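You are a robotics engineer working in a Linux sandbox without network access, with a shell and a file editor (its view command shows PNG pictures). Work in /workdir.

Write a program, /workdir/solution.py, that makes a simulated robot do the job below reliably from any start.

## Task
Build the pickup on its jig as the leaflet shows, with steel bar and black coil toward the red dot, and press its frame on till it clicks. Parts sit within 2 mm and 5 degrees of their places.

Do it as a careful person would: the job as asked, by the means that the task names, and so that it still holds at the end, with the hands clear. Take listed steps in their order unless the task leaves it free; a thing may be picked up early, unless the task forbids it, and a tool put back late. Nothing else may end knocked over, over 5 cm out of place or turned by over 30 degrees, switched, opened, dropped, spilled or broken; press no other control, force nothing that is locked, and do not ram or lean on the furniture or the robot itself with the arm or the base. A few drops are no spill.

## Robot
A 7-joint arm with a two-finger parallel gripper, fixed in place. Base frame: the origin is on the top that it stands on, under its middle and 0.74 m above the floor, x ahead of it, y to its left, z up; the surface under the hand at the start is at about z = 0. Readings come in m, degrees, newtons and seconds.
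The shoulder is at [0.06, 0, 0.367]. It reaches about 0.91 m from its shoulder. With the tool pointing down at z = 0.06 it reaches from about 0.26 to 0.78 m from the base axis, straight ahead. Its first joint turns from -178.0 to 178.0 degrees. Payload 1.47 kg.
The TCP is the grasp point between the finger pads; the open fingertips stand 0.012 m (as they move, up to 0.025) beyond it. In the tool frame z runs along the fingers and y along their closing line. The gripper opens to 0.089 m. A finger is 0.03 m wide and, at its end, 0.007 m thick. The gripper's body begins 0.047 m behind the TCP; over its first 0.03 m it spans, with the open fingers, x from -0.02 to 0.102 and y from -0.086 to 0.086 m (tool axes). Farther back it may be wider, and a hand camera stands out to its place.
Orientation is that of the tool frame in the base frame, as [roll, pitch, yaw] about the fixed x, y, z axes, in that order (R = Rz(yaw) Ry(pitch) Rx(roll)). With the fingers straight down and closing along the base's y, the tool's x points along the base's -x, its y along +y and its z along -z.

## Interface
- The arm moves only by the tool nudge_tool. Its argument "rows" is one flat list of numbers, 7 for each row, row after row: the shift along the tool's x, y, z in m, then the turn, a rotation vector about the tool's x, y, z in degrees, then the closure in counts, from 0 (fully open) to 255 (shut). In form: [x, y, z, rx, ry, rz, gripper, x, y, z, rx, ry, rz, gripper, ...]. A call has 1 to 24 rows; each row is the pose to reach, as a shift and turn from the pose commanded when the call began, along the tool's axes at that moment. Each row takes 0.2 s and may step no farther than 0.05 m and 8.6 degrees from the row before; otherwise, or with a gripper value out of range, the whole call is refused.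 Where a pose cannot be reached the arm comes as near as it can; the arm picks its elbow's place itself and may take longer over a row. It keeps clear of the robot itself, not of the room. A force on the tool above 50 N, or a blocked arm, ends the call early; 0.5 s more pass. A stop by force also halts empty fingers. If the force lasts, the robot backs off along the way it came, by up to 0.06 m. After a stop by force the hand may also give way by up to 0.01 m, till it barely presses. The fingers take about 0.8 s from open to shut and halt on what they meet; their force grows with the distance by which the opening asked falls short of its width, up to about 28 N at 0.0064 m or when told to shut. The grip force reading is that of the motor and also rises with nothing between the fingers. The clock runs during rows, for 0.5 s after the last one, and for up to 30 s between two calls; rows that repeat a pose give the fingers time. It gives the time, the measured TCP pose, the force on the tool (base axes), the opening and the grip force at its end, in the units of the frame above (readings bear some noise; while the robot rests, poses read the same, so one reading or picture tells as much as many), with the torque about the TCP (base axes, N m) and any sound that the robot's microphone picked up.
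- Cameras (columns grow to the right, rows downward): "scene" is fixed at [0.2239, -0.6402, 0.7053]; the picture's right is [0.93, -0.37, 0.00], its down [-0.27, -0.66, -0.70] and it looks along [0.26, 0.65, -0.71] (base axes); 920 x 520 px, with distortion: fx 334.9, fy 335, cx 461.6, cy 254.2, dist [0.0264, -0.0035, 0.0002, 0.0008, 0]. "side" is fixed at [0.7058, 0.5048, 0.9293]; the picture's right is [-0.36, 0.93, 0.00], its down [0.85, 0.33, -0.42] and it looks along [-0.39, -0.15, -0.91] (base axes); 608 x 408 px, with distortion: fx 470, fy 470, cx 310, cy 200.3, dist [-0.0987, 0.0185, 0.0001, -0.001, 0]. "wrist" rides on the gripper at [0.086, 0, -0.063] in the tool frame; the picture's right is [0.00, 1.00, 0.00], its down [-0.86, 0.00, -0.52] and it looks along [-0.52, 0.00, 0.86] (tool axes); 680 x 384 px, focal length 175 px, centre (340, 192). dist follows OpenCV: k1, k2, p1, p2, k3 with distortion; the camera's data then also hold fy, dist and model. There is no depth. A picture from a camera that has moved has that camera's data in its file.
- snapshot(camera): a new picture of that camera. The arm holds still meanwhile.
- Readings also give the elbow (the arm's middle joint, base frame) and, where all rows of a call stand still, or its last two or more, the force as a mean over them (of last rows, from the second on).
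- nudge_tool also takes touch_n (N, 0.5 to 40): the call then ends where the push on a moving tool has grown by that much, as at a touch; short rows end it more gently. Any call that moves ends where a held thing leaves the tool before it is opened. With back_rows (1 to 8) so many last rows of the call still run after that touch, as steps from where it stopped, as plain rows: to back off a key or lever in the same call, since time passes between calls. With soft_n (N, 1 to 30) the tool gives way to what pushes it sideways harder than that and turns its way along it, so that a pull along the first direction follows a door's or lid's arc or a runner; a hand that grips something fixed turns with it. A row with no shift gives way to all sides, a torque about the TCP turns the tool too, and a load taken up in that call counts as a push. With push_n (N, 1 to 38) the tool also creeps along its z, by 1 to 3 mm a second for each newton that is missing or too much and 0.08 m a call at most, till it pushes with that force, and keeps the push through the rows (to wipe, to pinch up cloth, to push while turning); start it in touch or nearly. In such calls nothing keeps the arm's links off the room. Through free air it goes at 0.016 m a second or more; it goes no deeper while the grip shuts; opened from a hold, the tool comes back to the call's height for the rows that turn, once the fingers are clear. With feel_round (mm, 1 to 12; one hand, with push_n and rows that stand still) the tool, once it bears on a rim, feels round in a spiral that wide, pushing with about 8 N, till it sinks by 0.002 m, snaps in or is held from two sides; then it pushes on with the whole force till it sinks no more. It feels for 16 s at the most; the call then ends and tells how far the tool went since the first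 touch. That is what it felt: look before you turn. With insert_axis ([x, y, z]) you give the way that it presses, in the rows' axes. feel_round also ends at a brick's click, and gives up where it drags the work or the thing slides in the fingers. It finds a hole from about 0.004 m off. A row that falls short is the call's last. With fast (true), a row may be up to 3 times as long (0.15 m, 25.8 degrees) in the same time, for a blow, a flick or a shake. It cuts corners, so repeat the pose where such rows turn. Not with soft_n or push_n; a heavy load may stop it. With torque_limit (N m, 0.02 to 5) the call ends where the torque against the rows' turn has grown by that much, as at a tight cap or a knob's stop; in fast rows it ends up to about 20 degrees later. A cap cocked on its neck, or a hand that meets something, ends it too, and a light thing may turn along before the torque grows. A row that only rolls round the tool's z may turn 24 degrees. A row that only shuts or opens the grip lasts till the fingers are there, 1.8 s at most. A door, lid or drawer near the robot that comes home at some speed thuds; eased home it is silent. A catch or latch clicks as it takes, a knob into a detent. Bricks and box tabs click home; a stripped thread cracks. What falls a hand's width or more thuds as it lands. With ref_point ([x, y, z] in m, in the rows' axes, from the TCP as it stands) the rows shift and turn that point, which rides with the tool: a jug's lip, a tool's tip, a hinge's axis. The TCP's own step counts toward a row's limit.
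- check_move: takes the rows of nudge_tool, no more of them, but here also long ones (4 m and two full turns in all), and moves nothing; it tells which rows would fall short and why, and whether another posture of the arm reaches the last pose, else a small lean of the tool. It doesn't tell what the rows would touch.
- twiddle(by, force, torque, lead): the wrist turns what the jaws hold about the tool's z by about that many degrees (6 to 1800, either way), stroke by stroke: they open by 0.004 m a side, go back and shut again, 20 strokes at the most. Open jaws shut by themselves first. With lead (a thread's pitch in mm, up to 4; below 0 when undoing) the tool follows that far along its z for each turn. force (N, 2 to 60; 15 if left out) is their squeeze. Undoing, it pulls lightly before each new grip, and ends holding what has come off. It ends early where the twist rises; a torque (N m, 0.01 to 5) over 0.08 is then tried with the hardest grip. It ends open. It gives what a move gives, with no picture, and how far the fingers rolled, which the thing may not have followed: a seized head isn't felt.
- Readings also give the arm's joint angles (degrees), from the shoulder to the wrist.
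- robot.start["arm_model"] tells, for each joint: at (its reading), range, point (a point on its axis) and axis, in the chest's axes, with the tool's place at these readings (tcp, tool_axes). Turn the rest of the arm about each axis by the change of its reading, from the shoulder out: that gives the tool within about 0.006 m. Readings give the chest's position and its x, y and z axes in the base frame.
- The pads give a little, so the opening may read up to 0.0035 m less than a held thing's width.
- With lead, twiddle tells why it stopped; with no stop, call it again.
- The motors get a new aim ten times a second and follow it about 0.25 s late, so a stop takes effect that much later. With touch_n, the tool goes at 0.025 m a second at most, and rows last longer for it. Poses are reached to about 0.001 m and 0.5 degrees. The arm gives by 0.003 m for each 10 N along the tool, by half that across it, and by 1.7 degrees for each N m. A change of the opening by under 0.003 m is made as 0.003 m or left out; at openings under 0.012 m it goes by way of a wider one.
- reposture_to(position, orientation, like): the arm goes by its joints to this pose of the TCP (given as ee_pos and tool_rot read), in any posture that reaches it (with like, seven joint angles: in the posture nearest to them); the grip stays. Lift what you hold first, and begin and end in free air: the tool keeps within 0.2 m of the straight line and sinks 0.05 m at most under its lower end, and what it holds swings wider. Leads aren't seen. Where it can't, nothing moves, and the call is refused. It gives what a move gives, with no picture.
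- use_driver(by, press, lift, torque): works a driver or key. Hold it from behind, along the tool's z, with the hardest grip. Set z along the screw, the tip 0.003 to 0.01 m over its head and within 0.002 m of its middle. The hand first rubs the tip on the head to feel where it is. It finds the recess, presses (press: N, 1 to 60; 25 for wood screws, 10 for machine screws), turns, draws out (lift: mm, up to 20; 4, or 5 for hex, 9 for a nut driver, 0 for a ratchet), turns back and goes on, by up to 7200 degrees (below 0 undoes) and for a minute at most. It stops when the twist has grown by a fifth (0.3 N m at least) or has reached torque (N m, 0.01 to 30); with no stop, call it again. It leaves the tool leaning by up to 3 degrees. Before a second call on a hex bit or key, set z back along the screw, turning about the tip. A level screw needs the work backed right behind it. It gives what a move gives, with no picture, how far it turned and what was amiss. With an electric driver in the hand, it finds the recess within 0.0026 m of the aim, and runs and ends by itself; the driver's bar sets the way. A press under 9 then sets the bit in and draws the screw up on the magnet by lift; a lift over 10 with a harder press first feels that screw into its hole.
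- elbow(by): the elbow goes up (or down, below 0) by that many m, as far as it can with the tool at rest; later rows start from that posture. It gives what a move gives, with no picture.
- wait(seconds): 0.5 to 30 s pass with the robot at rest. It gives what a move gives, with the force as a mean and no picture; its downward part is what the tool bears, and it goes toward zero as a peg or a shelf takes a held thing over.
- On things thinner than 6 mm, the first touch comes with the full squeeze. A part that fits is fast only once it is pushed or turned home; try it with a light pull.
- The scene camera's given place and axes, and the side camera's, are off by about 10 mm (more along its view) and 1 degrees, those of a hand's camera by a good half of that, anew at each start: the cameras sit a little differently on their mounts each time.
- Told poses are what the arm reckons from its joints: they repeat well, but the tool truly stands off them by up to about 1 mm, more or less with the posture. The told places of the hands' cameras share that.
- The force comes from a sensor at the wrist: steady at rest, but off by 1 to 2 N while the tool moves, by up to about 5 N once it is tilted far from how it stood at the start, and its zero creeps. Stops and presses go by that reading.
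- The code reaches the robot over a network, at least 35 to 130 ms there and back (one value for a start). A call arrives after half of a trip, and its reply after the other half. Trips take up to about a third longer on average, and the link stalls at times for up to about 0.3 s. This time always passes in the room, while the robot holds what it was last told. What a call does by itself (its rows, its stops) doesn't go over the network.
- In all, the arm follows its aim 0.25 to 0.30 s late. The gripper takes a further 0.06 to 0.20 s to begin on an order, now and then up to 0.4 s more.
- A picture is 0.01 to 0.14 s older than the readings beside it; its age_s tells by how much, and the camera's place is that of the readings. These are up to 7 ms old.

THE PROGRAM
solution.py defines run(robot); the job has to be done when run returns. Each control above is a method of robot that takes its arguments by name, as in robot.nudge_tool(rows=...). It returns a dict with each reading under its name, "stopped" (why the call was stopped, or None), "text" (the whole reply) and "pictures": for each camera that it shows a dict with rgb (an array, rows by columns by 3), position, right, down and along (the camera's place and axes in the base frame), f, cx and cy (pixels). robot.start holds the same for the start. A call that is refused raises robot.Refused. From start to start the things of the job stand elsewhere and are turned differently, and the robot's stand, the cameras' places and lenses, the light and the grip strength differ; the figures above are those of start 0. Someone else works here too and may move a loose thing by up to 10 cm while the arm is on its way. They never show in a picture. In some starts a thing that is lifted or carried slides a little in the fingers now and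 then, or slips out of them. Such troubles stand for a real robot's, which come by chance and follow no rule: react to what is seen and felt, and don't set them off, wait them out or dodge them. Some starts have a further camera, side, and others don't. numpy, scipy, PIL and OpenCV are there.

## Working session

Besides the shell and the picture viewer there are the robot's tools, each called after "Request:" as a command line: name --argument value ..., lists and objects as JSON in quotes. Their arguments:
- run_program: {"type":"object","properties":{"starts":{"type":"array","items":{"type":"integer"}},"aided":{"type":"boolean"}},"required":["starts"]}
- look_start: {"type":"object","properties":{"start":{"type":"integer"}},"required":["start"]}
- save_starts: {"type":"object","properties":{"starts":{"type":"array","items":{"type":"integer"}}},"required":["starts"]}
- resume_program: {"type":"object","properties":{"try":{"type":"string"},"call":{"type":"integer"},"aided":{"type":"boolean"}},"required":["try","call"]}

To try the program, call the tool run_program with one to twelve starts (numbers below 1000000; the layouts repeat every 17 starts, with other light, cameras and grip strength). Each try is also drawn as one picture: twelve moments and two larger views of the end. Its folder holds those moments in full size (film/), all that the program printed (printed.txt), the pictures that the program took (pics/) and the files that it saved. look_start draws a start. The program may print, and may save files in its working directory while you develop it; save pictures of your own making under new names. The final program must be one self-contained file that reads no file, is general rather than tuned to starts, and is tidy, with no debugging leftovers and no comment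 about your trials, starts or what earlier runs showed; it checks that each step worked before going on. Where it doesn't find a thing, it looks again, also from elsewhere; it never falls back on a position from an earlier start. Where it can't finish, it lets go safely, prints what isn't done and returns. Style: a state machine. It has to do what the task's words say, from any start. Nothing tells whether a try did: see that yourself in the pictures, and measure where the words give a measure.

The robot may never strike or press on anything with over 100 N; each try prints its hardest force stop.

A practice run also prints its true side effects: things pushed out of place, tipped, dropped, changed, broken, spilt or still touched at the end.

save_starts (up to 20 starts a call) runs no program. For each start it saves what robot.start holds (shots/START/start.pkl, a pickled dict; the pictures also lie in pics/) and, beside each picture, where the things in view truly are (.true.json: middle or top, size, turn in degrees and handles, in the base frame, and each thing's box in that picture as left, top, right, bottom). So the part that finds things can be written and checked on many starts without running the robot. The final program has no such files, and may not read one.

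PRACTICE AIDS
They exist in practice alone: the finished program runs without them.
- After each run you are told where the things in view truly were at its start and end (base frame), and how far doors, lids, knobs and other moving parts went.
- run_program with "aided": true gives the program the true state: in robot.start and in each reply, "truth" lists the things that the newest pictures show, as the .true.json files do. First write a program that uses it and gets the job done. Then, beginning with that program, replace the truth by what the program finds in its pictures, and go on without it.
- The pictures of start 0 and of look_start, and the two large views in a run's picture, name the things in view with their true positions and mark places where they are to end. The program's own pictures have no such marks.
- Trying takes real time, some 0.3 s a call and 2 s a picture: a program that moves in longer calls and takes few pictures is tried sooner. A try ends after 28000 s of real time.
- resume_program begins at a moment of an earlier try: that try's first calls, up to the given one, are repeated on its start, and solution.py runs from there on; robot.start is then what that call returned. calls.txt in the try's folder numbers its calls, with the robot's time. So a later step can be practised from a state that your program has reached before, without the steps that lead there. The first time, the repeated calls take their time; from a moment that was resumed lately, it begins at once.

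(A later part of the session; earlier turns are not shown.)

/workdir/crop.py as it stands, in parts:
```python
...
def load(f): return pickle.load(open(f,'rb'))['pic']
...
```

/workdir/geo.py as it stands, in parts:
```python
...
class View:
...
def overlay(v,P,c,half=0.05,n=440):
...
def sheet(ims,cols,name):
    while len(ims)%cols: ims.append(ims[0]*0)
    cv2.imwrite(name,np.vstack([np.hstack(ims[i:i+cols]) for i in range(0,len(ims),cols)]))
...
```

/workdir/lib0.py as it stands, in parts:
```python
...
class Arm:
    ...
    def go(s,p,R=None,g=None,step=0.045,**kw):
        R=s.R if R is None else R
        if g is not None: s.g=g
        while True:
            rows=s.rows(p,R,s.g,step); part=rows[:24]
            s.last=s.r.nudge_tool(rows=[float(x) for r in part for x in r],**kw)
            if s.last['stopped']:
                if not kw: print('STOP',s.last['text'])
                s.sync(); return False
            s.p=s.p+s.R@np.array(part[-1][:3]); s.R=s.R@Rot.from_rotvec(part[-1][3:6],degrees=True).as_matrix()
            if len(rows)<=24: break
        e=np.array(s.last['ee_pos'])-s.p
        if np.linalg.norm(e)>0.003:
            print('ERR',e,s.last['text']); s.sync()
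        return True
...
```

Request:
run_program --starts '[18,19,21,23,24,25,26,27,28,29,30,31]' --aided true

```text
start 18: the program ran to its end; ended at 254 s after 230 calls; force stops 0; side effects: none; picture: runs/008_start18/film.png
truly, at the start (base frame, m): brass baseplate middle [0.262, -0.056, 0.014], turned -146.0 degrees; bar magnet middle [0.254, 0.126, 0.003], turned -100.0 degrees; steel keeper bar middle [0.31, 0.163, 0.003], turned -179.0 degrees; maple spacer middle [0.55, 0.181, 0.018], turned 130.0 degrees; black coil middle [0.59, 0.026, 0.007], turned 109.0 degrees; cream coil middle [0.366, -0.003, 0.006], turned 110.0 degrees; walnut face plate middle [0.52, 0.007, 0.018], turned 0.0 degrees; nickel pickup frame middle [0.191, 0.175, 0.028], turned -55.0 degrees; leaflet middle [0.301, 0.367, 0.133], turned -7.0 degrees
truly, at the end (base frame, m): brass baseplate middle [0.262, -0.056, 0.014], turned -146.0 degrees; bar magnet middle [0.254, 0.126, 0.003], turned -100.0 degrees; steel keeper bar middle [0.31, 0.163, 0.003], turned -179.0 degrees; maple spacer middle [0.55, 0.181, 0.018], turned 130.0 degrees; black coil middle [0.59, 0.026, 0.007], turned 109.0 degrees; cream coil middle [0.366, -0.003, 0.006], turned 110.0 degrees; walnut face plate middle [0.52, 0.007, 0.018], turned 0.0 degrees; nickel pickup frame middle [0.191, 0.175, 0.028], turned -55.0 degrees; leaflet middle [0.301, 0.367, 0.133], turned -7.0 degrees
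leaflet [-0.049  0.27   0.133]
ERR [-0.00107009 -0.00052976  0.0449    ] t: 167.3
ee_pos: [0.1877, 0.1689, 0.1169]
tool_rot: [-179.9, -0.1, 68.3]
contact_force: [-0.1, -0.6, -0.2]
wrist_torque: [0.08, -0.02, 0.0]
finger_gap: 0.0888
gripper_force: 0.1
joint angles: [106.9, -51.6, -80.5, 174.2, -76.0, 52.6, 31.5]
elbow: [0.1749, -0.1992, 0.5556]
out of reach, approached as far as the arm can: row 3 (row 3: the arm would meet the robot's body; short by 0.044 m and 0.0 degrees)
joints allow a turn about the tool's z of: [200.0, -210.0]
chest position: [-0.0001, 0.0, 0.3672]
chest axes: [[1.0, 0.0, 0.0], [0.0, 1.0, 0.0], [0.0, 0.0, 1.0]]

start 19: the program ran to its end; ended at 215 s after 214 calls; force stops 0; side effects: none; picture: runs/008_start19/film.png
truly, at the start (base frame, m): brass baseplate middle [0.495, -0.053, 0.014], turned -2.0 degrees; bar magnet middle [0.585, -0.055, 0.003], turned -11.0 degrees; steel keeper bar middle [0.414, 0.022, 0.003], turned -130.0 degrees; maple spacer middle [0.718, 0.074, 0.003], turned -86.0 degrees; black coil middle [0.58, 0.151, 0.018], turned 104.0 degrees; cream coil middle [0.324, 0.263, 0.006], turned 2.0 degrees; walnut face plate middle [0.62, 0.007, 0.018], turned 0.0 degrees; nickel pickup frame middle [0.316, 0.147, 0.025], turned 119.0 degrees; leaflet middle [0.496, 0.397, 0.133], turned -2.0 degrees
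truly, at the end (base frame, m): brass baseplate middle [0.495, -0.053, 0.014], turned -2.0 degrees; bar magnet middle [0.585, -0.055, 0.003], turned -11.0 degrees; steel keeper bar middle [0.414, 0.022, 0.003], turned -130.0 degrees; maple spacer middle [0.762, 0.117, 0.003], turned -86.0 degrees; black coil middle [0.58, 0.151, 0.018], turned 104.0 degrees; cream coil middle [0.324, 0.263, 0.006], turned 2.0 degrees; walnut face plate middle [0.62, 0.007, 0.018], turned 0.0 degrees; nickel pickup frame middle [0.316, 0.147, 0.025], turned 119.0 degrees; leaflet middle [0.496, 0.397, 0.133], turned -2.0 degrees; copper wire spool middle [0.05, 0.372, 0.052], turned 0.0 degrees
leaflet [0.046 0.3   0.133]

start 21: the program ran to its end; ended at 245 s after 222 calls; force stops 0; side effects: none; picture: runs/008_start21/film.png
truly, at the start (base frame, m): brass baseplate middle [0.431, 0.214, 0.014], turned 159.0 degrees; bar magnet middle [0.333, 0.176, 0.003], turned 164.0 degrees; steel keeper bar middle [0.236, 0.084, 0.01], turned 82.0 degrees; maple spacer middle [0.659, 0.087, 0.003], turned 64.0 degrees; black coil middle [0.334, -0.047, 0.007], turned 114.0 degrees; cream coil middle [0.241, 0.003, 0.018], turned -58.0 degrees; walnut face plate middle [0.57, 0.007, 0.018], turned 0.0 degrees; nickel pickup frame middle [0.462, -0.037, 0.012], turned 109.0 degrees; leaflet middle [0.386, 0.384, 0.133], turned -4.0 degrees; copper wire spool middle [0.79, 0.384, 0.052], turned 0.0 degrees
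truly, at the end (base frame, m): brass baseplate middle [0.431, 0.214, 0.014], turned 159.0 degrees; bar magnet middle [0.333, 0.176, 0.003], turned 164.0 degrees; steel keeper bar middle [0.236, 0.084, 0.01], turned 82.0 degrees; maple spacer middle [0.659, 0.087, 0.003], turned 64.0 degrees; black coil middle [0.334, -0.047, 0.007], turned 114.0 degrees; cream coil middle [0.241, 0.003, 0.018], turned -58.0 degrees; walnut face plate middle [0.57, 0.007, 0.018], turned 0.0 degrees; nickel pickup frame middle [0.462, -0.037, 0.012], turned 109.0 degrees; leaflet middle [0.386, 0.384, 0.133], turned -4.0 degrees
leaflet [-0.014  0.287  0.133]

start 23: the program ran to its end; ended at 241 s after 218 calls; force stops 0; side effects: none; picture: runs/008_start23/film.png
truly, at the start (base frame, m): brass baseplate middle [0.273, 0.105, 0.02], turned -170.0 degrees; bar magnet middle [0.531, 0.163, 0.014], turned 17.0 degrees; steel keeper bar middle [0.545, 0.237, 0.019], turned 74.0 degrees; maple spacer middle [0.463, 0.278, 0.003], turned -118.0 degrees; black coil middle [0.658, 0.231, 0.007], turned 161.0 degrees; cream coil middle [0.382, 0.289, 0.006], turned 72.0 degrees; walnut face plate middle [0.57, 0.107, 0.018], turned 0.0 degrees; nickel pickup frame middle [0.462, 0.044, 0.012], turned 95.0 degrees; leaflet middle [0.457, 0.455, 0.133], turned 4.0 degrees; copper wire spool middle [0.0, 0.472, 0.052], turned 0.0 degrees
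truly, at the end (base frame, m): brass baseplate middle [0.273, 0.105, 0.02], turned -170.0 degrees; bar magnet middle [0.531, 0.163, 0.014], turned 17.0 degrees; steel keeper bar middle [0.545, 0.237, 0.019], turned 74.0 degrees; maple spacer middle [0.463, 0.278, 0.003], turned -118.0 degrees; black coil middle [0.658, 0.231, 0.007], turned 161.0 degrees; cream coil middle [0.382, 0.289, 0.006], turned 72.0 degrees; walnut face plate middle [0.57, 0.107, 0.018], turned 0.0 degrees; nickel pickup frame middle [0.462, 0.044, 0.012], turned 95.0 degrees; leaflet middle [0.457, 0.455, 0.133], turned 4.0 degrees; copper wire spool middle [0.0, 0.472, 0.052], turned 0.0 degrees
leaflet [0.057 0.258 0.133]

start 24: the program ran to its end; ended at 228 s after 214 calls; force stops 0; side effects: none; picture: runs/008_start24/film.png
truly, at the start (base frame, m): brass baseplate middle [0.362, -0.114, 0.014], turned -172.0 degrees; bar magnet middle [0.607, 0.008, 0.003], turned 89.0 degrees; steel keeper bar middle [0.511, 0.236, 0.003], turned 10.0 degrees; maple spacer middle [0.747, 0.154, 0.003], turned 127.0 degrees; black coil middle [0.609, 0.199, 0.01], turned 92.0 degrees; cream coil middle [0.402, 0.192, 0.009], turned 172.0 degrees; walnut face plate middle [0.67, 0.007, 0.018], turned 0.0 degrees; nickel pickup frame middle [0.5, -0.082, 0.012], turned 155.0 degrees; leaflet middle [0.468, 0.39, 0.133], turned 2.0 degrees
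truly, at the end (base frame, m): brass baseplate middle [0.295, -0.082, 0.014], turned -173.0 degrees; bar magnet middle [0.607, 0.008, 0.003], turned 89.0 degrees; steel keeper bar middle [0.511, 0.236, 0.003], turned 10.0 degrees; maple spacer middle [0.747, 0.154, 0.003], turned 127.0 degrees; black coil middle [0.609, 0.199, 0.01], turned 92.0 degrees; cream coil middle [0.402, 0.192, 0.009], turned 172.0 degrees; walnut face plate middle [0.67, 0.007, 0.018], turned 0.0 degrees; nickel pickup frame middle [0.5, -0.082, 0.012], turned 155.0 degrees; leaflet middle [0.468, 0.39, 0.133], turned 2.0 degrees; copper wire spool middle [0.1, 0.372, 0.052], turned 0.0 degrees
leaflet [-0.032  0.293  0.133]

start 25: the program ran to its end; ended at 205 s after 209 calls; force stops 0; side effects: none; picture: runs/008_start25/film.png
truly, at the start (base frame, m): brass baseplate middle [0.324, -0.07, 0.014], turned 53.0 degrees; bar magnet middle [0.342, 0.066, 0.003], turned -167.0 degrees; steel keeper bar middle [0.393, 0.24, 0.003], turned 12.0 degrees; maple spacer middle [0.487, 0.164, 0.017], turned 165.0 degrees; black coil middle [0.601, 0.01, 0.007], turned 144.0 degrees; cream coil middle [0.264, 0.269, 0.006], turned 10.0 degrees; walnut face plate middle [0.52, 0.057, 0.018], turned 0.0 degrees; nickel pickup frame middle [0.446, 0.021, 0.012], turned -77.0 degrees
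truly, at the end (base frame, m): brass baseplate middle [0.324, -0.07, 0.014], turned 53.0 degrees; bar magnet middle [0.342, 0.066, 0.003], turned -167.0 degrees; steel keeper bar middle [0.393, 0.24, 0.003], turned 12.0 degrees; maple spacer middle [0.487, 0.164, 0.017], turned 165.0 degrees; black coil middle [0.601, 0.01, 0.007], turned 144.0 degrees; cream coil middle [0.264, 0.269, 0.006], turned 10.0 degrees; walnut face plate middle [0.52, 0.057, 0.018], turned 0.0 degrees; nickel pickup frame middle [0.446, 0.021, 0.012], turned -77.0 degrees; leaflet middle [0.356, 0.434, 0.133], turned 3.0 degrees; copper wire spool middle [-0.05, 0.422, 0.052], turned 0.0 degrees; copper wire spool middle [-0.08, 0.434, 0.22], turned 0.0 degrees
leaflet [0.006 0.287 0.133]

start 26: the program ran to its end; ended at 210 s after 213 calls; force stops 0; side effects: none; picture: runs/008_start26/film.png
truly, at the start (base frame, m): brass baseplate middle [0.262, 0.071, 0.017], turned 167.0 degrees; bar magnet middle [0.362, -0.041, 0.003], turned 159.0 degrees; steel keeper bar middle [0.261, 0.189, 0.003], turned -120.0 degrees; maple spacer middle [0.429, 0.249, 0.003], turned -110.0 degrees; black coil middle [0.344, 0.262, 0.007], turned 61.0 degrees; cream coil middle [0.346, 0.062, 0.006], turned 106.0 degrees; walnut face plate middle [0.52, 0.057, 0.018], turned 0.0 degrees; nickel pickup frame middle [0.46, -0.008, 0.012], turned -24.0 degrees; leaflet middle [0.367, 0.437, 0.133], turned 6.0 degrees; copper wire spool middle [-0.08, 0.434, 0.22], turned 0.0 degrees
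truly, at the end (base frame, m): brass baseplate middle [0.262, 0.071, 0.017], turned 167.0 degrees; bar magnet middle [0.362, -0.041, 0.003], turned 159.0 degrees; steel keeper bar middle [0.261, 0.189, 0.003], turned -120.0 degrees; maple spacer middle [0.429, 0.249, 0.003], turned -110.0 degrees; black coil middle [0.344, 0.262, 0.007], turned 61.0 degrees; cream coil middle [0.346, 0.062, 0.006], turned 106.0 degrees; walnut face plate middle [0.52, 0.057, 0.018], turned 0.0 degrees; nickel pickup frame middle [0.46, -0.008, 0.012], turned -24.0 degrees; leaflet middle [0.367, 0.437, 0.133], turned 6.0 degrees
leaflet [0.017 0.29  0.133]

start 27: the program ran to its end; ended at 227 s after 212 calls; force stops 0; side effects: none; picture: runs/008_start27/film.png
truly, at the start (base frame, m): brass baseplate middle [0.254, 0.359, 0.018], turned 119.0 degrees; bar magnet middle [0.582, 0.526, 0.006], turned -17.0 degrees; steel keeper bar middle [0.352, 0.392, 0.003], turned -114.0 degrees; maple spacer middle [0.322, 0.602, 0.003], turned 147.0 degrees; black coil middle [0.27, 0.571, 0.007], turned -106.0 degrees; cream coil middle [0.243, 0.484, 0.006], turned -101.0 degrees; walnut face plate middle [0.504, 0.514, 0.018], turned 45.0 degrees; nickel pickup frame middle [0.407, 0.29, 0.012], turned 84.0 degrees
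truly, at the end (base frame, m): brass baseplate middle [0.254, 0.359, 0.018], turned 119.0 degrees; bar magnet middle [0.582, 0.526, 0.006], turned -17.0 degrees; steel keeper bar middle [0.352, 0.392, 0.003], turned -114.0 degrees; maple spacer middle [0.322, 0.602, 0.003], turned 147.0 degrees; black coil middle [0.27, 0.571, 0.007], turned -106.0 degrees; cream coil middle [0.243, 0.484, 0.006], turned -101.0 degrees; walnut face plate middle [0.504, 0.514, 0.018], turned 45.0 degrees; nickel pickup frame middle [0.407, 0.29, 0.012], turned 84.0 degrees; leaflet middle [0.113, 0.649, 0.133], turned 53.0 degrees; copper wire spool middle [-0.157, 0.369, 0.052], turned 45.0 degrees
leaflet None
ERR [-0.00124739 -0.0007635  -0.003     ] t: 21.8
ee_pos: [0.3597, 0.6423, 0.167]
tool_rot: [179.7, -0.1, -45.0]
contact_force: [0.5, 0.8, 0.1]
wrist_torque: [-0.09, 0.08, 0.0]
finger_gap: 0.0887
gripper_force: 0.1
joint angles: [58.2, 64.3, 16.4, 45.3, -15.5, 72.4, 115.3]
elbow: [0.198, 0.2508, 0.449]
joints allow a turn about the tool's z of: [70.0, -300.0]
chest position: [-0.0001, 0.0001, 0.367]
chest axes: [[1.0, 0.0, 0.0], [0.0, 1.0, 0.0], [0.0, 0.0, 1.0]]
ERR [0.00264658 0.0014322  0.0002    ] t: 82.4
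ee_pos: [0.2668, 0.4585, 0.0702]
tool_rot: [-179.9, -0.2, 0.4]
contact_force: [0.3, 1.1, -0.6]
wrist_torque: [-0.16, 0.04, 0.0]
finger_gap: 0.0887
gripper_force: 0.0
joint angles: [52.0, 33.3, 13.0, 120.2, -15.6, 27.9, 76.5]
elbow: [0.1761, 0.168, 0.5841]
joints allow a turn about the tool's z of: [140.0, -280.0]
chest position: [-0.0001, 0.0001, 0.367]
chest axes: [[1.0, 0.0, 0.0], [0.0, 1.0, 0.0], [0.0, 0.0, 1.0]]
ERR [-0.0013911  -0.00236296 -0.0024    ] t: 118.0
ee_pos: [0.5448, 0.4735, 0.0976]
tool_rot: [179.9, 0.1, 0.2]
contact_force: [-0.1, -0.5, -1.6]
wrist_torque: [0.06, 0.0, 0.0]
finger_gap: 0.0887
gripper_force: 0.0
joint angles: [40.5, 58.5, 6.3, 66.3, -6.5, 55.7, 47.2]
elbow: [0.2669, 0.184, 0.4749]
joints allow a turn about the tool's z of: [140.0, -240.0]
chest position: [-0.0001, 0.0001, 0.367]
chest axes: [[1.0, 0.0, -0.0001], [0.0, 1.0, -0.0001], [0.0001, 0.0001, 1.0]]
ERR [0.00138944 0.00104691 0.003     ] t: 142.7
ee_pos: [0.5648, 0.4863, 0.075]
tool_rot: [179.9, -0.1, 154.2]
contact_force: [-0.2, 0.3, 0.0]
wrist_torque: [-0.04, -0.03, 0.0]
finger_gap: 0.0887
gripper_force: 0.1
joint angles: [30.8, 70.8, 27.6, 52.2, -29.5, 62.5, -99.0]
elbow: [0.298, 0.1701, 0.4189]
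joints allow a turn about the tool's z of: [300.0, -80.0]
chest position: [-0.0001, 0.0001, 0.367]
chest axes: [[1.0, 0.0, 0.0], [0.0, 1.0, 0.0], [0.0, 0.0, 1.0]]
ERR [-0.00092734 -0.00074722 -0.0028    ] t: 196.7
ee_pos: [0.3004, 0.5172, 0.0972]
tool_rot: [-179.9, 0.4, 174.6]
contact_force: [-0.2, -0.1, -0.1]
wrist_torque: [0.0, -0.04, 0.0]
finger_gap: 0.0887
gripper_force: 0.0
joint angles: [32.9, 45.7, 36.8, 101.9, -37.7, 45.3, -85.6]
elbow: [0.2441, 0.1559, 0.5421]
joints allow a turn about the tool's z of: [320.0, -100.0]
chest position: [-0.0001, 0.0001, 0.367]
chest axes: [[1.0, 0.0, 0.0], [0.0, 1.0, 0.0], [0.0, 0.0, 1.0]]

start 28: the program ran to its end; ended at 250 s after 220 calls; force stops 0; side effects: none; picture: runs/008_start28/film.png
truly, at the start (base frame, m): brass baseplate middle [0.408, -0.11, 0.014], turned 163.0 degrees; bar magnet middle [0.585, -0.106, 0.003], turned 130.0 degrees; steel keeper bar middle [0.32, 0.21, 0.003], turned 161.0 degrees; maple spacer middle [0.705, -0.085, 0.003], turned -138.0 degrees; black coil middle [0.47, 0.137, 0.007], turned 83.0 degrees; cream coil middle [0.272, -0.137, 0.006], turned 63.0 degrees; walnut face plate middle [0.62, -0.043, 0.018], turned 0.0 degrees; nickel pickup frame middle [0.383, 0.129, 0.012], turned -167.0 degrees; leaflet middle [0.484, 0.355, 0.133], turned 2.0 degrees
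truly, at the end (base frame, m): brass baseplate middle [0.476, -0.105, 0.014], turned 163.0 degrees; bar magnet middle [0.585, -0.106, 0.003], turned 130.0 degrees; steel keeper bar middle [0.32, 0.21, 0.003], turned 161.0 degrees; maple spacer middle [0.705, -0.085, 0.003], turned -138.0 degrees; black coil middle [0.47, 0.137, 0.007], turned 83.0 degrees; cream coil middle [0.272, -0.137, 0.006], turned 63.0 degrees; walnut face plate middle [0.62, -0.043, 0.018], turned 0.0 degrees; nickel pickup frame middle [0.383, 0.129, 0.012], turned -167.0 degrees
leaflet [0.034 0.308 0.133]

start 29: the program ran to its end; ended at 272 s after 230 calls; force stops 0; side effects: none; picture: runs/008_start29/film.png
truly, at the start (base frame, m): brass baseplate middle [0.404, -0.101, 0.014], turned 61.0 degrees; bar magnet middle [0.444, 0.179, 0.003], turned 71.0 degrees; steel keeper bar middle [0.245, -0.113, 0.003], turned 155.0 degrees; maple spacer middle [0.638, 0.193, 0.003], turned -18.0 degrees; black coil middle [0.62, 0.063, 0.017], turned -173.0 degrees; cream coil middle [0.507, 0.178, 0.006], turned -82.0 degrees; walnut face plate middle [0.57, -0.043, 0.018], turned 0.0 degrees; nickel pickup frame middle [0.239, 0.028, 0.028], turned 13.0 degrees; leaflet middle [0.435, 0.338, 0.133], turned 0.0 degrees
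truly, at the end (base frame, m): brass baseplate middle [0.404, -0.101, 0.014], turned 61.0 degrees; bar magnet middle [0.444, 0.179, 0.003], turned 71.0 degrees; steel keeper bar middle [0.245, -0.113, 0.003], turned 155.0 degrees; maple spacer middle [0.638, 0.193, 0.003], turned -18.0 degrees; black coil middle [0.62, 0.063, 0.017], turned -173.0 degrees; cream coil middle [0.507, 0.178, 0.006], turned -82.0 degrees; walnut face plate middle [0.57, -0.043, 0.018], turned 0.0 degrees; nickel pickup frame middle [0.239, 0.028, 0.028], turned 13.0 degrees; leaflet middle [0.435, 0.338, 0.133], turned 0.0 degrees; copper wire spool middle [0.79, 0.334, 0.052], turned 0.0 degrees; copper wire spool middle [0.9, 0.322, 0.22], turned 0.0 degrees
leaflet [0.035 0.291 0.133]

start 30: the program ran to its end; ended at 218 s after 216 calls; force stops 0; side effects: none; picture: runs/008_start30/film.png
truly, at the start (base frame, m): brass baseplate middle [0.175, -0.294, 0.014], turned 100.0 degrees; bar magnet middle [0.511, -0.192, 0.003], turned 49.0 degrees; steel keeper bar middle [0.186, -0.128, 0.015], turned 9.0 degrees; maple spacer middle [0.426, -0.442, 0.009], turned 36.0 degrees; black coil middle [0.537, -0.376, 0.009], turned 32.0 degrees; cream coil middle [0.322, -0.348, 0.006], turned 117.0 degrees; walnut face plate middle [0.408, -0.398, 0.018], turned -45.0 degrees; nickel pickup frame middle [0.381, -0.045, 0.015], turned -165.0 degrees
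truly, at the end (base frame, m): brass baseplate middle [0.175, -0.294, 0.014], turned 100.0 degrees; bar magnet middle [0.511, -0.192, 0.003], turned 49.0 degrees; steel keeper bar middle [0.186, -0.128, 0.015], turned 9.0 degrees; maple spacer middle [0.426, -0.442, 0.009], turned 36.0 degrees; black coil middle [0.537, -0.376, 0.009], turned 32.0 degrees; cream coil middle [0.322, -0.348, 0.006], turned 117.0 degrees; walnut face plate middle [0.408, -0.398, 0.018], turned -45.0 degrees; nickel pickup frame middle [0.381, -0.045, 0.015], turned -165.0 degrees; leaflet middle [0.606, -0.044, 0.133], turned -46.0 degrees
.0, 0.0001, 0.367]
chest axes: [[1.0, 0.0, 0.0], [0.0, 1.0, 0.0], [0.0, 0.0, 1.0]]
ERR [-2.28933024e-04  3.04103836e-05 -1.04000000e-02] t: 197.7
ee_pos: [0.1918, -0.1512, 0.0896]
tool_rot: [-179.8, 0.0, -75.7]
contact_force: [-0.2, 0.0, 0.3]
wrist_torque: [-0.01, -0.02, 0.0]
finger_gap: 0.0887
gripper_force: 0.0
joint angles: [72.4, 59.1, -86.1, 174.5, 90.8, 59.0, -25.7]
elbow: [0.1871, 0.2251, 0.5149]
out of reach, approached as far as the arm can: row 1 (row 1: the arm would meet the robot's body; short by 0.011 m and 0.0 degrees)
joints allow a turn about the tool's z of: [20.0, -90.0]
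chest position: [0.0, 0.0001, 0.367]
chest axes: [[1.0, 0.0, 0.0], [0.0, 1.0, 0.0], [0.0, 0.0, 1.0]]
ERR [-0.00868076 -0.0082878  -0.0105    ] t: 198.5
ee_pos: [0.1919, -0.1511, 0.0895]
tool_rot: [-179.8, 0.0, -75.2]
contact_force: [0.4, 0.2, 0.3]
wrist_torque: [-0.02, 0.05, 0.0]
finger_gap: 0.0887
gripper_force: 0.0
joint angles: [72.3, 59.1, -86.0, 174.5, 90.8, 59.0, -26.2]
elbow: [0.1871, 0.2251, 0.5149]
out of reach, approached as far as the arm can: row 1 (row 1: the arm would meet the robot's body; short by 0.004 m and 7.0 degrees)
joints allow a turn about the tool's z of: [20.0, 0.0]
chest position: [0.0, 0.0001, 0.367]
chest axes: [[1.0, 0.0, 0.0], [0.0, 1.0, 0.0], [0.0, 0.0, 1.0]]
ERR [-0.01723259 -0.016706   -0.0105    ] t: 199.3
ee_pos: [0.1919, -0.1511, 0.0895]
tool_rot: [-179.8, 0.0, -75.2]
contact_force: [0.2, 0.1, 0.3]
wrist_torque: [-0.02, 0.03, 0.0]
finger_gap: 0.0887
gripper_force: 0.1
joint angles: [72.3, 59.1, -86.0, 174.5, 90.8, 59.0, -26.2]
elbow: [0.1871, 0.2251, 0.5149]
out of reach, approached as far as the arm can: row 1 (row 1: the arm would meet the robot's body; short by 0.003 m and 7.0 degrees)
joints allow a turn about the tool's z of: [20.0, 0.0]
chest position: [0.0, 0.0001, 0.367]
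chest axes: [[1.0, 0.0, 0.0], [0.0, 1.0, 0.0], [0.0, 0.0, 1.0]]
ERR [-0.00033259  0.001094   -0.0087    ] t: 202.4
ee_pos: [0.2088, -0.1333, 0.0913]
tool_rot: [-179.9, 0.1, -15.3]
contact_force: [0.0, 0.2, 0.2]
wrist_torque: [-0.03, -0.01, -0.01]
finger_gap: 0.0887
gripper_force: 0.0
joint angles: [79.9, 60.1, -86.5, 174.5, 90.2, 60.1, -78.4]
elbow: [0.156, 0.2431, 0.5101]
out of reach, approached as far as the arm can: row 1 (row 1: the arm would meet the robot's body; short by 0.009 m and 0.0 degrees)
joints allow a turn about the tool's z of: [250.0, -90.0]
chest position: [0.0, 0.0001, 0.367]
chest axes: [[1.0, 0.0, 0.0], [0.0, 1.0, 0.0], [0.0, 0.0, 1.0]]

start 31: the program ran to its end; ended at 236 s after 212 calls; force stops 0; side effects: none; picture: runs/008_start31/film.png
truly, at the start (base frame, m): brass baseplate middle [0.452, -0.112, 0.014], turned 102.0 degrees; bar magnet middle [0.485, 0.301, 0.003], turned 143.0 degrees; steel keeper bar middle [0.475, 0.003, 0.003], turned -130.0 degrees; maple spacer middle [0.721, 0.098, 0.01], turned -120.0 degrees; black coil middle [0.62, 0.132, 0.015], turned 77.0 degrees; cream coil middle [0.375, 0.163, 0.016], turned -166.0 degrees; walnut face plate middle [0.67, 0.057, 0.018], turned 0.0 degrees; nickel pickup frame middle [0.548, 0.0, 0.012], turned 129.0 degrees; leaflet middle [0.466, 0.456, 0.133], turned -2.0 degrees
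truly, at the end (base frame, m): brass baseplate middle [0.452, -0.112, 0.014], turned 102.0 degrees; bar magnet middle [0.47, 0.235, 0.003], turned 142.0 degrees; steel keeper bar middle [0.475, 0.003, 0.003], turned -130.0 degrees; maple spacer middle [0.721, 0.098, 0.01], turned -120.0 degrees; black coil middle [0.62, 0.132, 0.015], turned 77.0 degrees; cream coil middle [0.375, 0.163, 0.016], turned -166.0 degrees; walnut face plate middle [0.67, 0.057, 0.018], turned 0.0 degrees; nickel pickup frame middle [0.548, 0.0, 0.012], turned 129.0 degrees; leaflet middle [0.466, 0.456, 0.133], turned -2.0 degrees; copper wire spool middle [0.1, 0.422, 0.052], turned 0.0 degrees; copper wire spool middle [0.07, 0.434, 0.22], turned 0.0 degrees
leaflet [-0.034  0.309  0.133]
ERR [-0.00072133 -0.00139046 -0.0028    ] t: 173.4
ee_pos: [0.7213, 0.1282, 0.0972]
tool_rot: [179.6, 0.0, -36.6]
contact_force: [0.6, 0.2, 0.2]
wrist_torque: [-0.03, 0.06, -0.01]
finger_gap: 0.0889
gripper_force: 0.0
joint angles: [16.3, 57.8, -8.3, 68.1, 8.3, 55.0, 43.7]
elbow: [0.327, 0.07, 0.479]
joints allow a turn about the tool's z of: [150.0, -240.0]
chest position: [-0.0, -0.0, 0.367]
chest axes: [[1.0, 0.0, 0.0], [0.0, 1.0, 0.0], [0.0, 0.0, 1.0]]
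```

```bash
cd /workdir
cp solution.py collect.py; sed -i "s/print('ERR',e,s.last\['text'\]); s.sync()/s.sync() if 'out of reach' in s.last['text'] else None/" solution.py lib0.py collect.py
```

```text
(no output)
```

Request:
run_program --starts '[20,32,33]' --aided true

```text
start 20: the program ran to its end; ended at 223 s after 214 calls; force stops 0; side effects: none; picture: runs/009_start20/film.png
truly, at the start (base frame, m): brass baseplate middle [0.466, -0.089, 0.014], turned 49.0 degrees; bar magnet middle [0.538, -0.009, 0.003], turned 174.0 degrees; steel keeper bar middle [0.433, 0.223, 0.003], turned 154.0 degrees; maple spacer middle [0.675, -0.044, 0.003], turned -89.0 degrees; black coil middle [0.698, 0.05, 0.007], turned 139.0 degrees; cream coil middle [0.585, 0.243, 0.006], turned -19.0 degrees; walnut face plate middle [0.62, 0.007, 0.018], turned 0.0 degrees; nickel pickup frame middle [0.323, -0.078, 0.012], turned -122.0 degrees; leaflet middle [0.431, 0.4, 0.133], turned -2.0 degrees
truly, at the end (base frame, m): brass baseplate middle [0.466, -0.089, 0.014], turned 49.0 degrees; bar magnet middle [0.538, -0.009, 0.003], turned 174.0 degrees; steel keeper bar middle [0.433, 0.223, 0.003], turned 154.0 degrees; maple spacer middle [0.675, -0.044, 0.003], turned -89.0 degrees; black coil middle [0.698, 0.05, 0.007], turned 139.0 degrees; cream coil middle [0.585, 0.243, 0.006], turned -19.0 degrees; walnut face plate middle [0.62, 0.007, 0.018], turned 0.0 degrees; nickel pickup frame middle [0.323, -0.078, 0.012], turned -122.0 degrees; leaflet middle [0.431, 0.4, 0.133], turned -2.0 degrees; copper wire spool middle [0.84, 0.384, 0.052], turned 0.0 degrees; copper wire spool middle [0.95, 0.372, 0.22], turned 0.0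 degrees; copper wire spool middle [1.01, 0.372, 0.052], turned 0.0 degrees
leaflet [-0.019  0.303  0.133]

start 32: the program ran to its end; ended at 235 s after 220 calls; force stops 0; side effects: none; picture: runs/009_start32/film.png
truly, at the start (base frame, m): brass baseplate middle [0.455, -0.183, 0.014], turned -63.0 degrees; bar magnet middle [0.549, 0.003, 0.005], turned -65.0 degrees; steel keeper bar middle [0.386, 0.16, 0.003], turned 2.0 degrees; maple spacer middle [0.523, -0.086, 0.003], turned -89.0 degrees; black coil middle [0.682, 0.021, 0.007], turned 96.0 degrees; cream coil middle [0.275, 0.088, 0.022], turned 149.0 degrees; walnut face plate middle [0.62, -0.043, 0.018], turned 0.0 degrees; nickel pickup frame middle [0.53, 0.134, 0.015], turned -157.0 degrees
truly, at the end (base frame, m): brass baseplate middle [0.455, -0.183, 0.014], turned -63.0 degrees; bar magnet middle [0.549, 0.003, 0.005], turned -65.0 degrees; steel keeper bar middle [0.386, 0.16, 0.003], turned 2.0 degrees; maple spacer middle [0.523, -0.086, 0.003], turned -89.0 degrees; black coil middle [0.682, 0.021, 0.007], turned 96.0 degrees; cream coil middle [0.275, 0.088, 0.022], turned 149.0 degrees; walnut face plate middle [0.62, -0.043, 0.018], turned 0.0 degrees; nickel pickup frame middle [0.53, 0.134, 0.015], turned -157.0 degrees; leaflet middle [0.412, 0.3, 0.133], turned 4.0 degrees; copper wire spool middle [0.05, 0.322, 0.052], turned 0.0 degrees; copper wire spool middle [0.02, 0.334, 0.22], turned 0.0 degrees
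leaflet [-0.038  0.253  0.133]

start 33: the program ran to its end; ended at 212 s after 212 calls; force stops 0; side effects: none; picture: runs/009_start33/film.png
truly, at the start (base frame, m): brass baseplate middle [0.387, 0.192, 0.02], turned 86.0 degrees; bar magnet middle [0.467, 0.048, 0.003], turned 86.0 degrees; steel keeper bar middle [0.553, 0.324, 0.003], turned -82.0 degrees; maple spacer middle [0.604, 0.311, 0.003], turned 70.0 degrees; black coil middle [0.636, 0.055, 0.007], turned 148.0 degrees; cream coil middle [0.657, 0.126, 0.009], turned 124.0 degrees; walnut face plate middle [0.721, 0.107, 0.018], turned 0.0 degrees; nickel pickup frame middle [0.381, 0.027, 0.012], turned 144.0 degrees; copper wire spool middle [0.12, 0.484, 0.22], turned 0.0 degrees; copper wire spool middle [0.15, 0.472, 0.052], turned 0.0 degrees; copper wire spool middle [0.015, 0.484, 0.052], turned 0.0 degrees; leaflet middle [0.507, 0.5, 0.133], turned -3.0 degrees; copper wire spool middle [-0.06, 0.472, 0.052], turned 0.0 degrees
truly, at the end (base frame, m): brass baseplate middle [0.387, 0.192, 0.02], turned 86.0 degrees; bar magnet middle [0.467, 0.048, 0.003], turned 86.0 degrees; steel keeper bar middle [0.553, 0.324, 0.003], turned -82.0 degrees; maple spacer middle [0.604, 0.311, 0.003], turned 70.0 degrees; black coil middle [0.636, 0.055, 0.007], turned 148.0 degrees; cream coil middle [0.657, 0.126, 0.009], turned 124.0 degrees; walnut face plate middle [0.721, 0.107, 0.018], turned 0.0 degrees; nickel pickup frame middle [0.34, -0.007, 0.012], turned 142.0 degrees; leaflet middle [0.507, 0.5, 0.133], turned -3.0 degrees; copper wire spool middle [0.94, 0.484, 0.052], turned 0.0 degrees
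leaflet [-0.044  0.303  0.133]
```

```bash
cd /workdir; ls runs; python3 - <<'E'
from geo import *
import glob
ds=sorted(glob.glob('runs/00[789]_*'),key=lambda d:int(d.split('start')[1])%17)
ims=[]
for d in ds[::2]:
    v=View(d+'/look0.pkl'); im=v.rgb[...,::-1].copy(); cv2.putText(im,d[9:],(5,375),0,0.7,(0,255,255),2); ims.append(im)
sheet(ims,3,'v/a.png')
E
```

```text
002_start3
003_start3
004_start3
006_start3
007_start0
007_start5
008_start18
008_start19
008_start21
008_start23
008_start24
008_start25
008_start26
008_start27
008_start28
008_start29
008_start30
008_start31
009_start20
009_start32
009_start33
```

View /workdir/v/a.png

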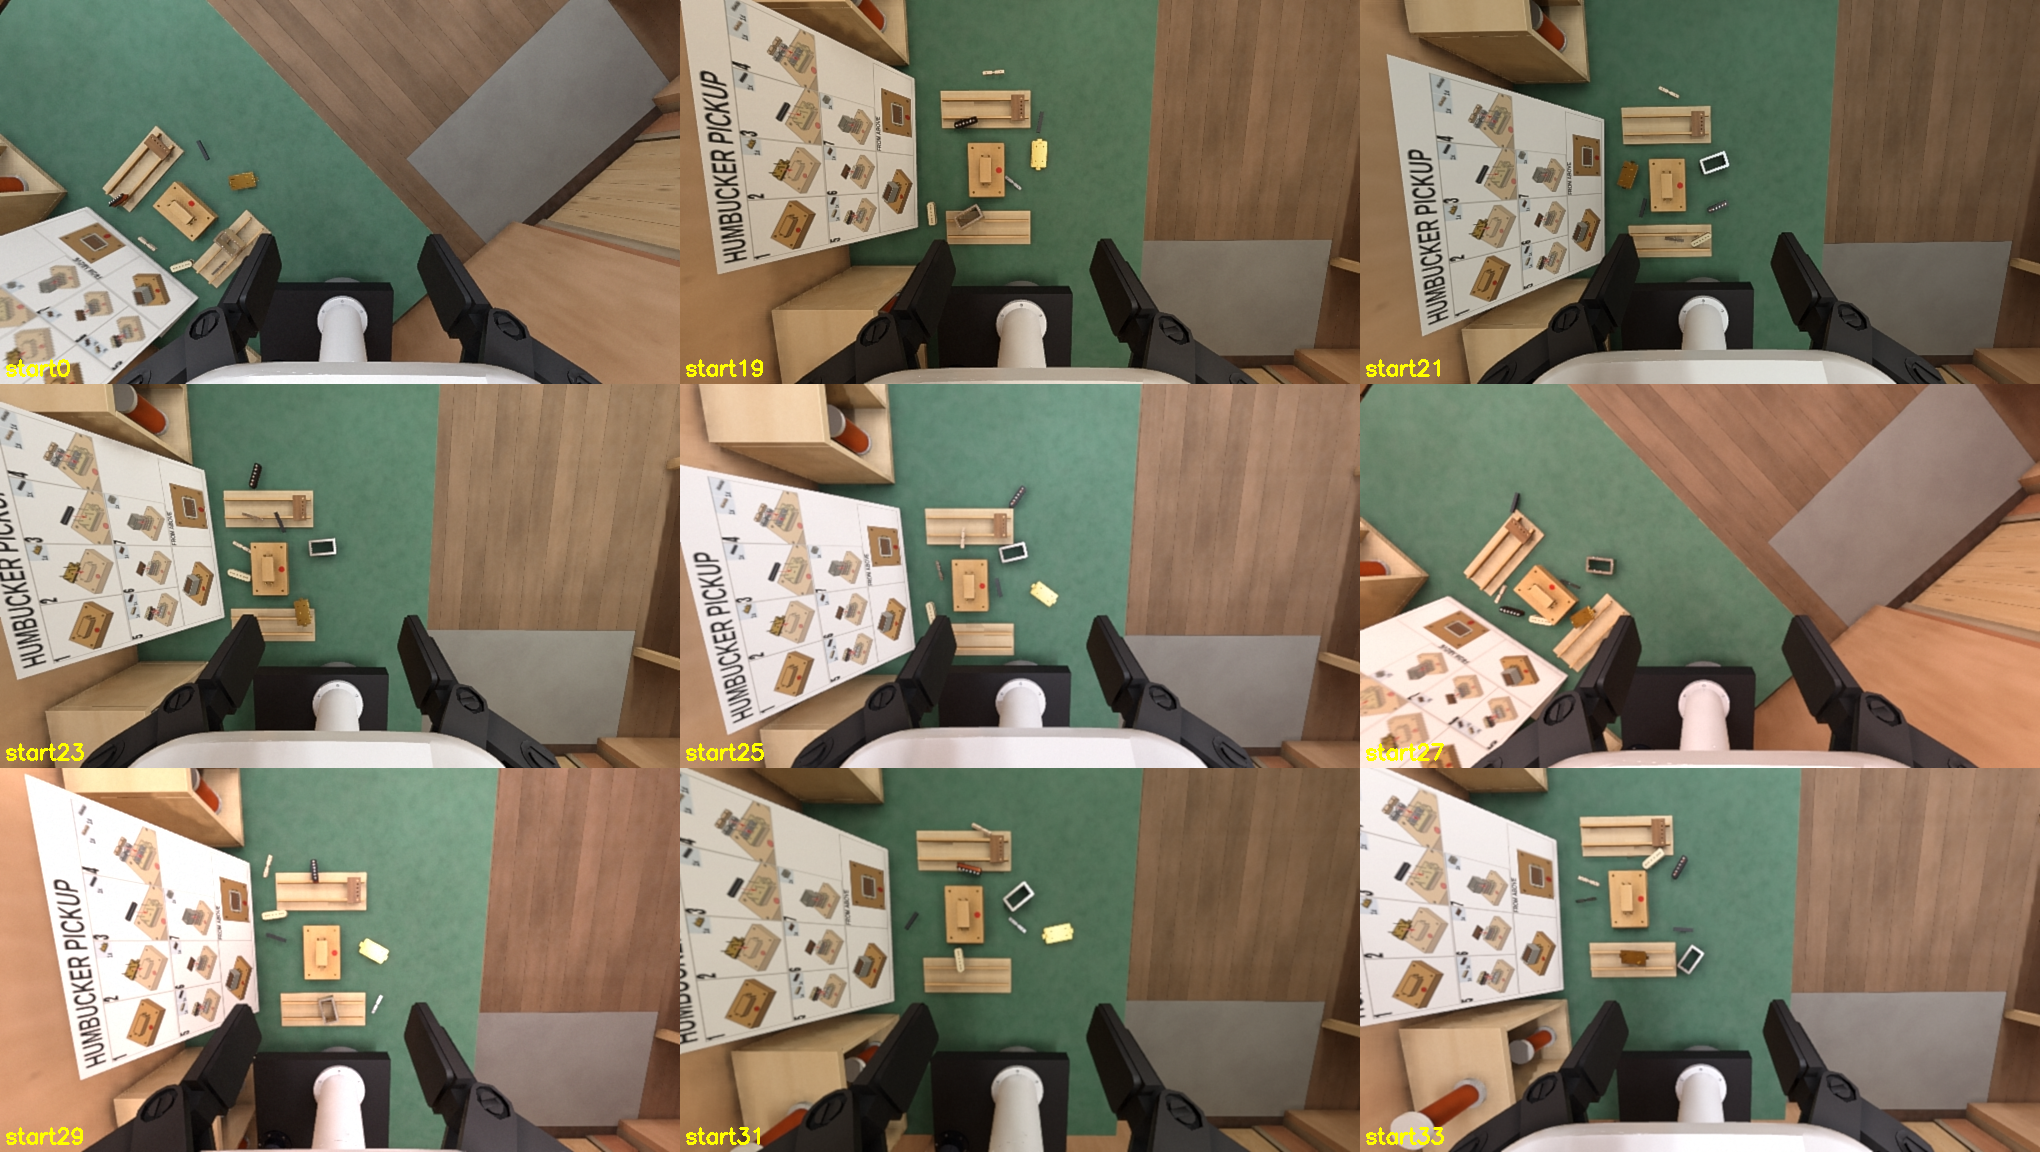

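```bash
cd /workdir; cat > gal.py <<'E'
from geo import *
import sys,os
NAMES=dict(baseplate='brass baseplate',magnet='bar magnet',frame='nickel pickup frame',plate='walnut face plate',spacer='maple spacer',black='black coil',bar='steel keeper bar',cream='cream coil')
ds=sorted(glob.glob('runs/00[789]_*'),key=lambda d:int(d.split('start')[1])%17)
def gal(items,half,n,cols,out):
    ims=[]
    for d,k,i in items:
        f=f'{d}/{k}{i}.pkl'
        if not os.path.exists(f): continue
        v=View(f); v.name=d.split('start')[1]+v.name; c=pickle.load(open(d+'/truth.pkl','rb'))['T'][NAMES[k]]['centre']
        ims.append(overlay(v,np.zeros((0,3)),c,half,n))
    sheet(ims,cols,out)
if __name__=='__main__':
    gal([(d,'bar',i) for d in ds for i in range(3)],0.045,210,9,'v/a.png')
    D={int(d.split('start')[1]):d for d in ds}
    gal([(D[s],k,i) for s,k in [(0,'black'),(30,'black'),(31,'black'),(24,'black'),(31,'spacer'),(30,'spacer'),(18,'spacer'),(32,'magnet'),(21,'cream'),(0,'frame'),(19,'frame'),(29,'frame'),(33,'baseplate'),(27,'baseplate'),(23,'baseplate')] for i in range(3)],0.05,210,9,'v/b.png')
E
python3 gal.py
```

```text
(no output)
```

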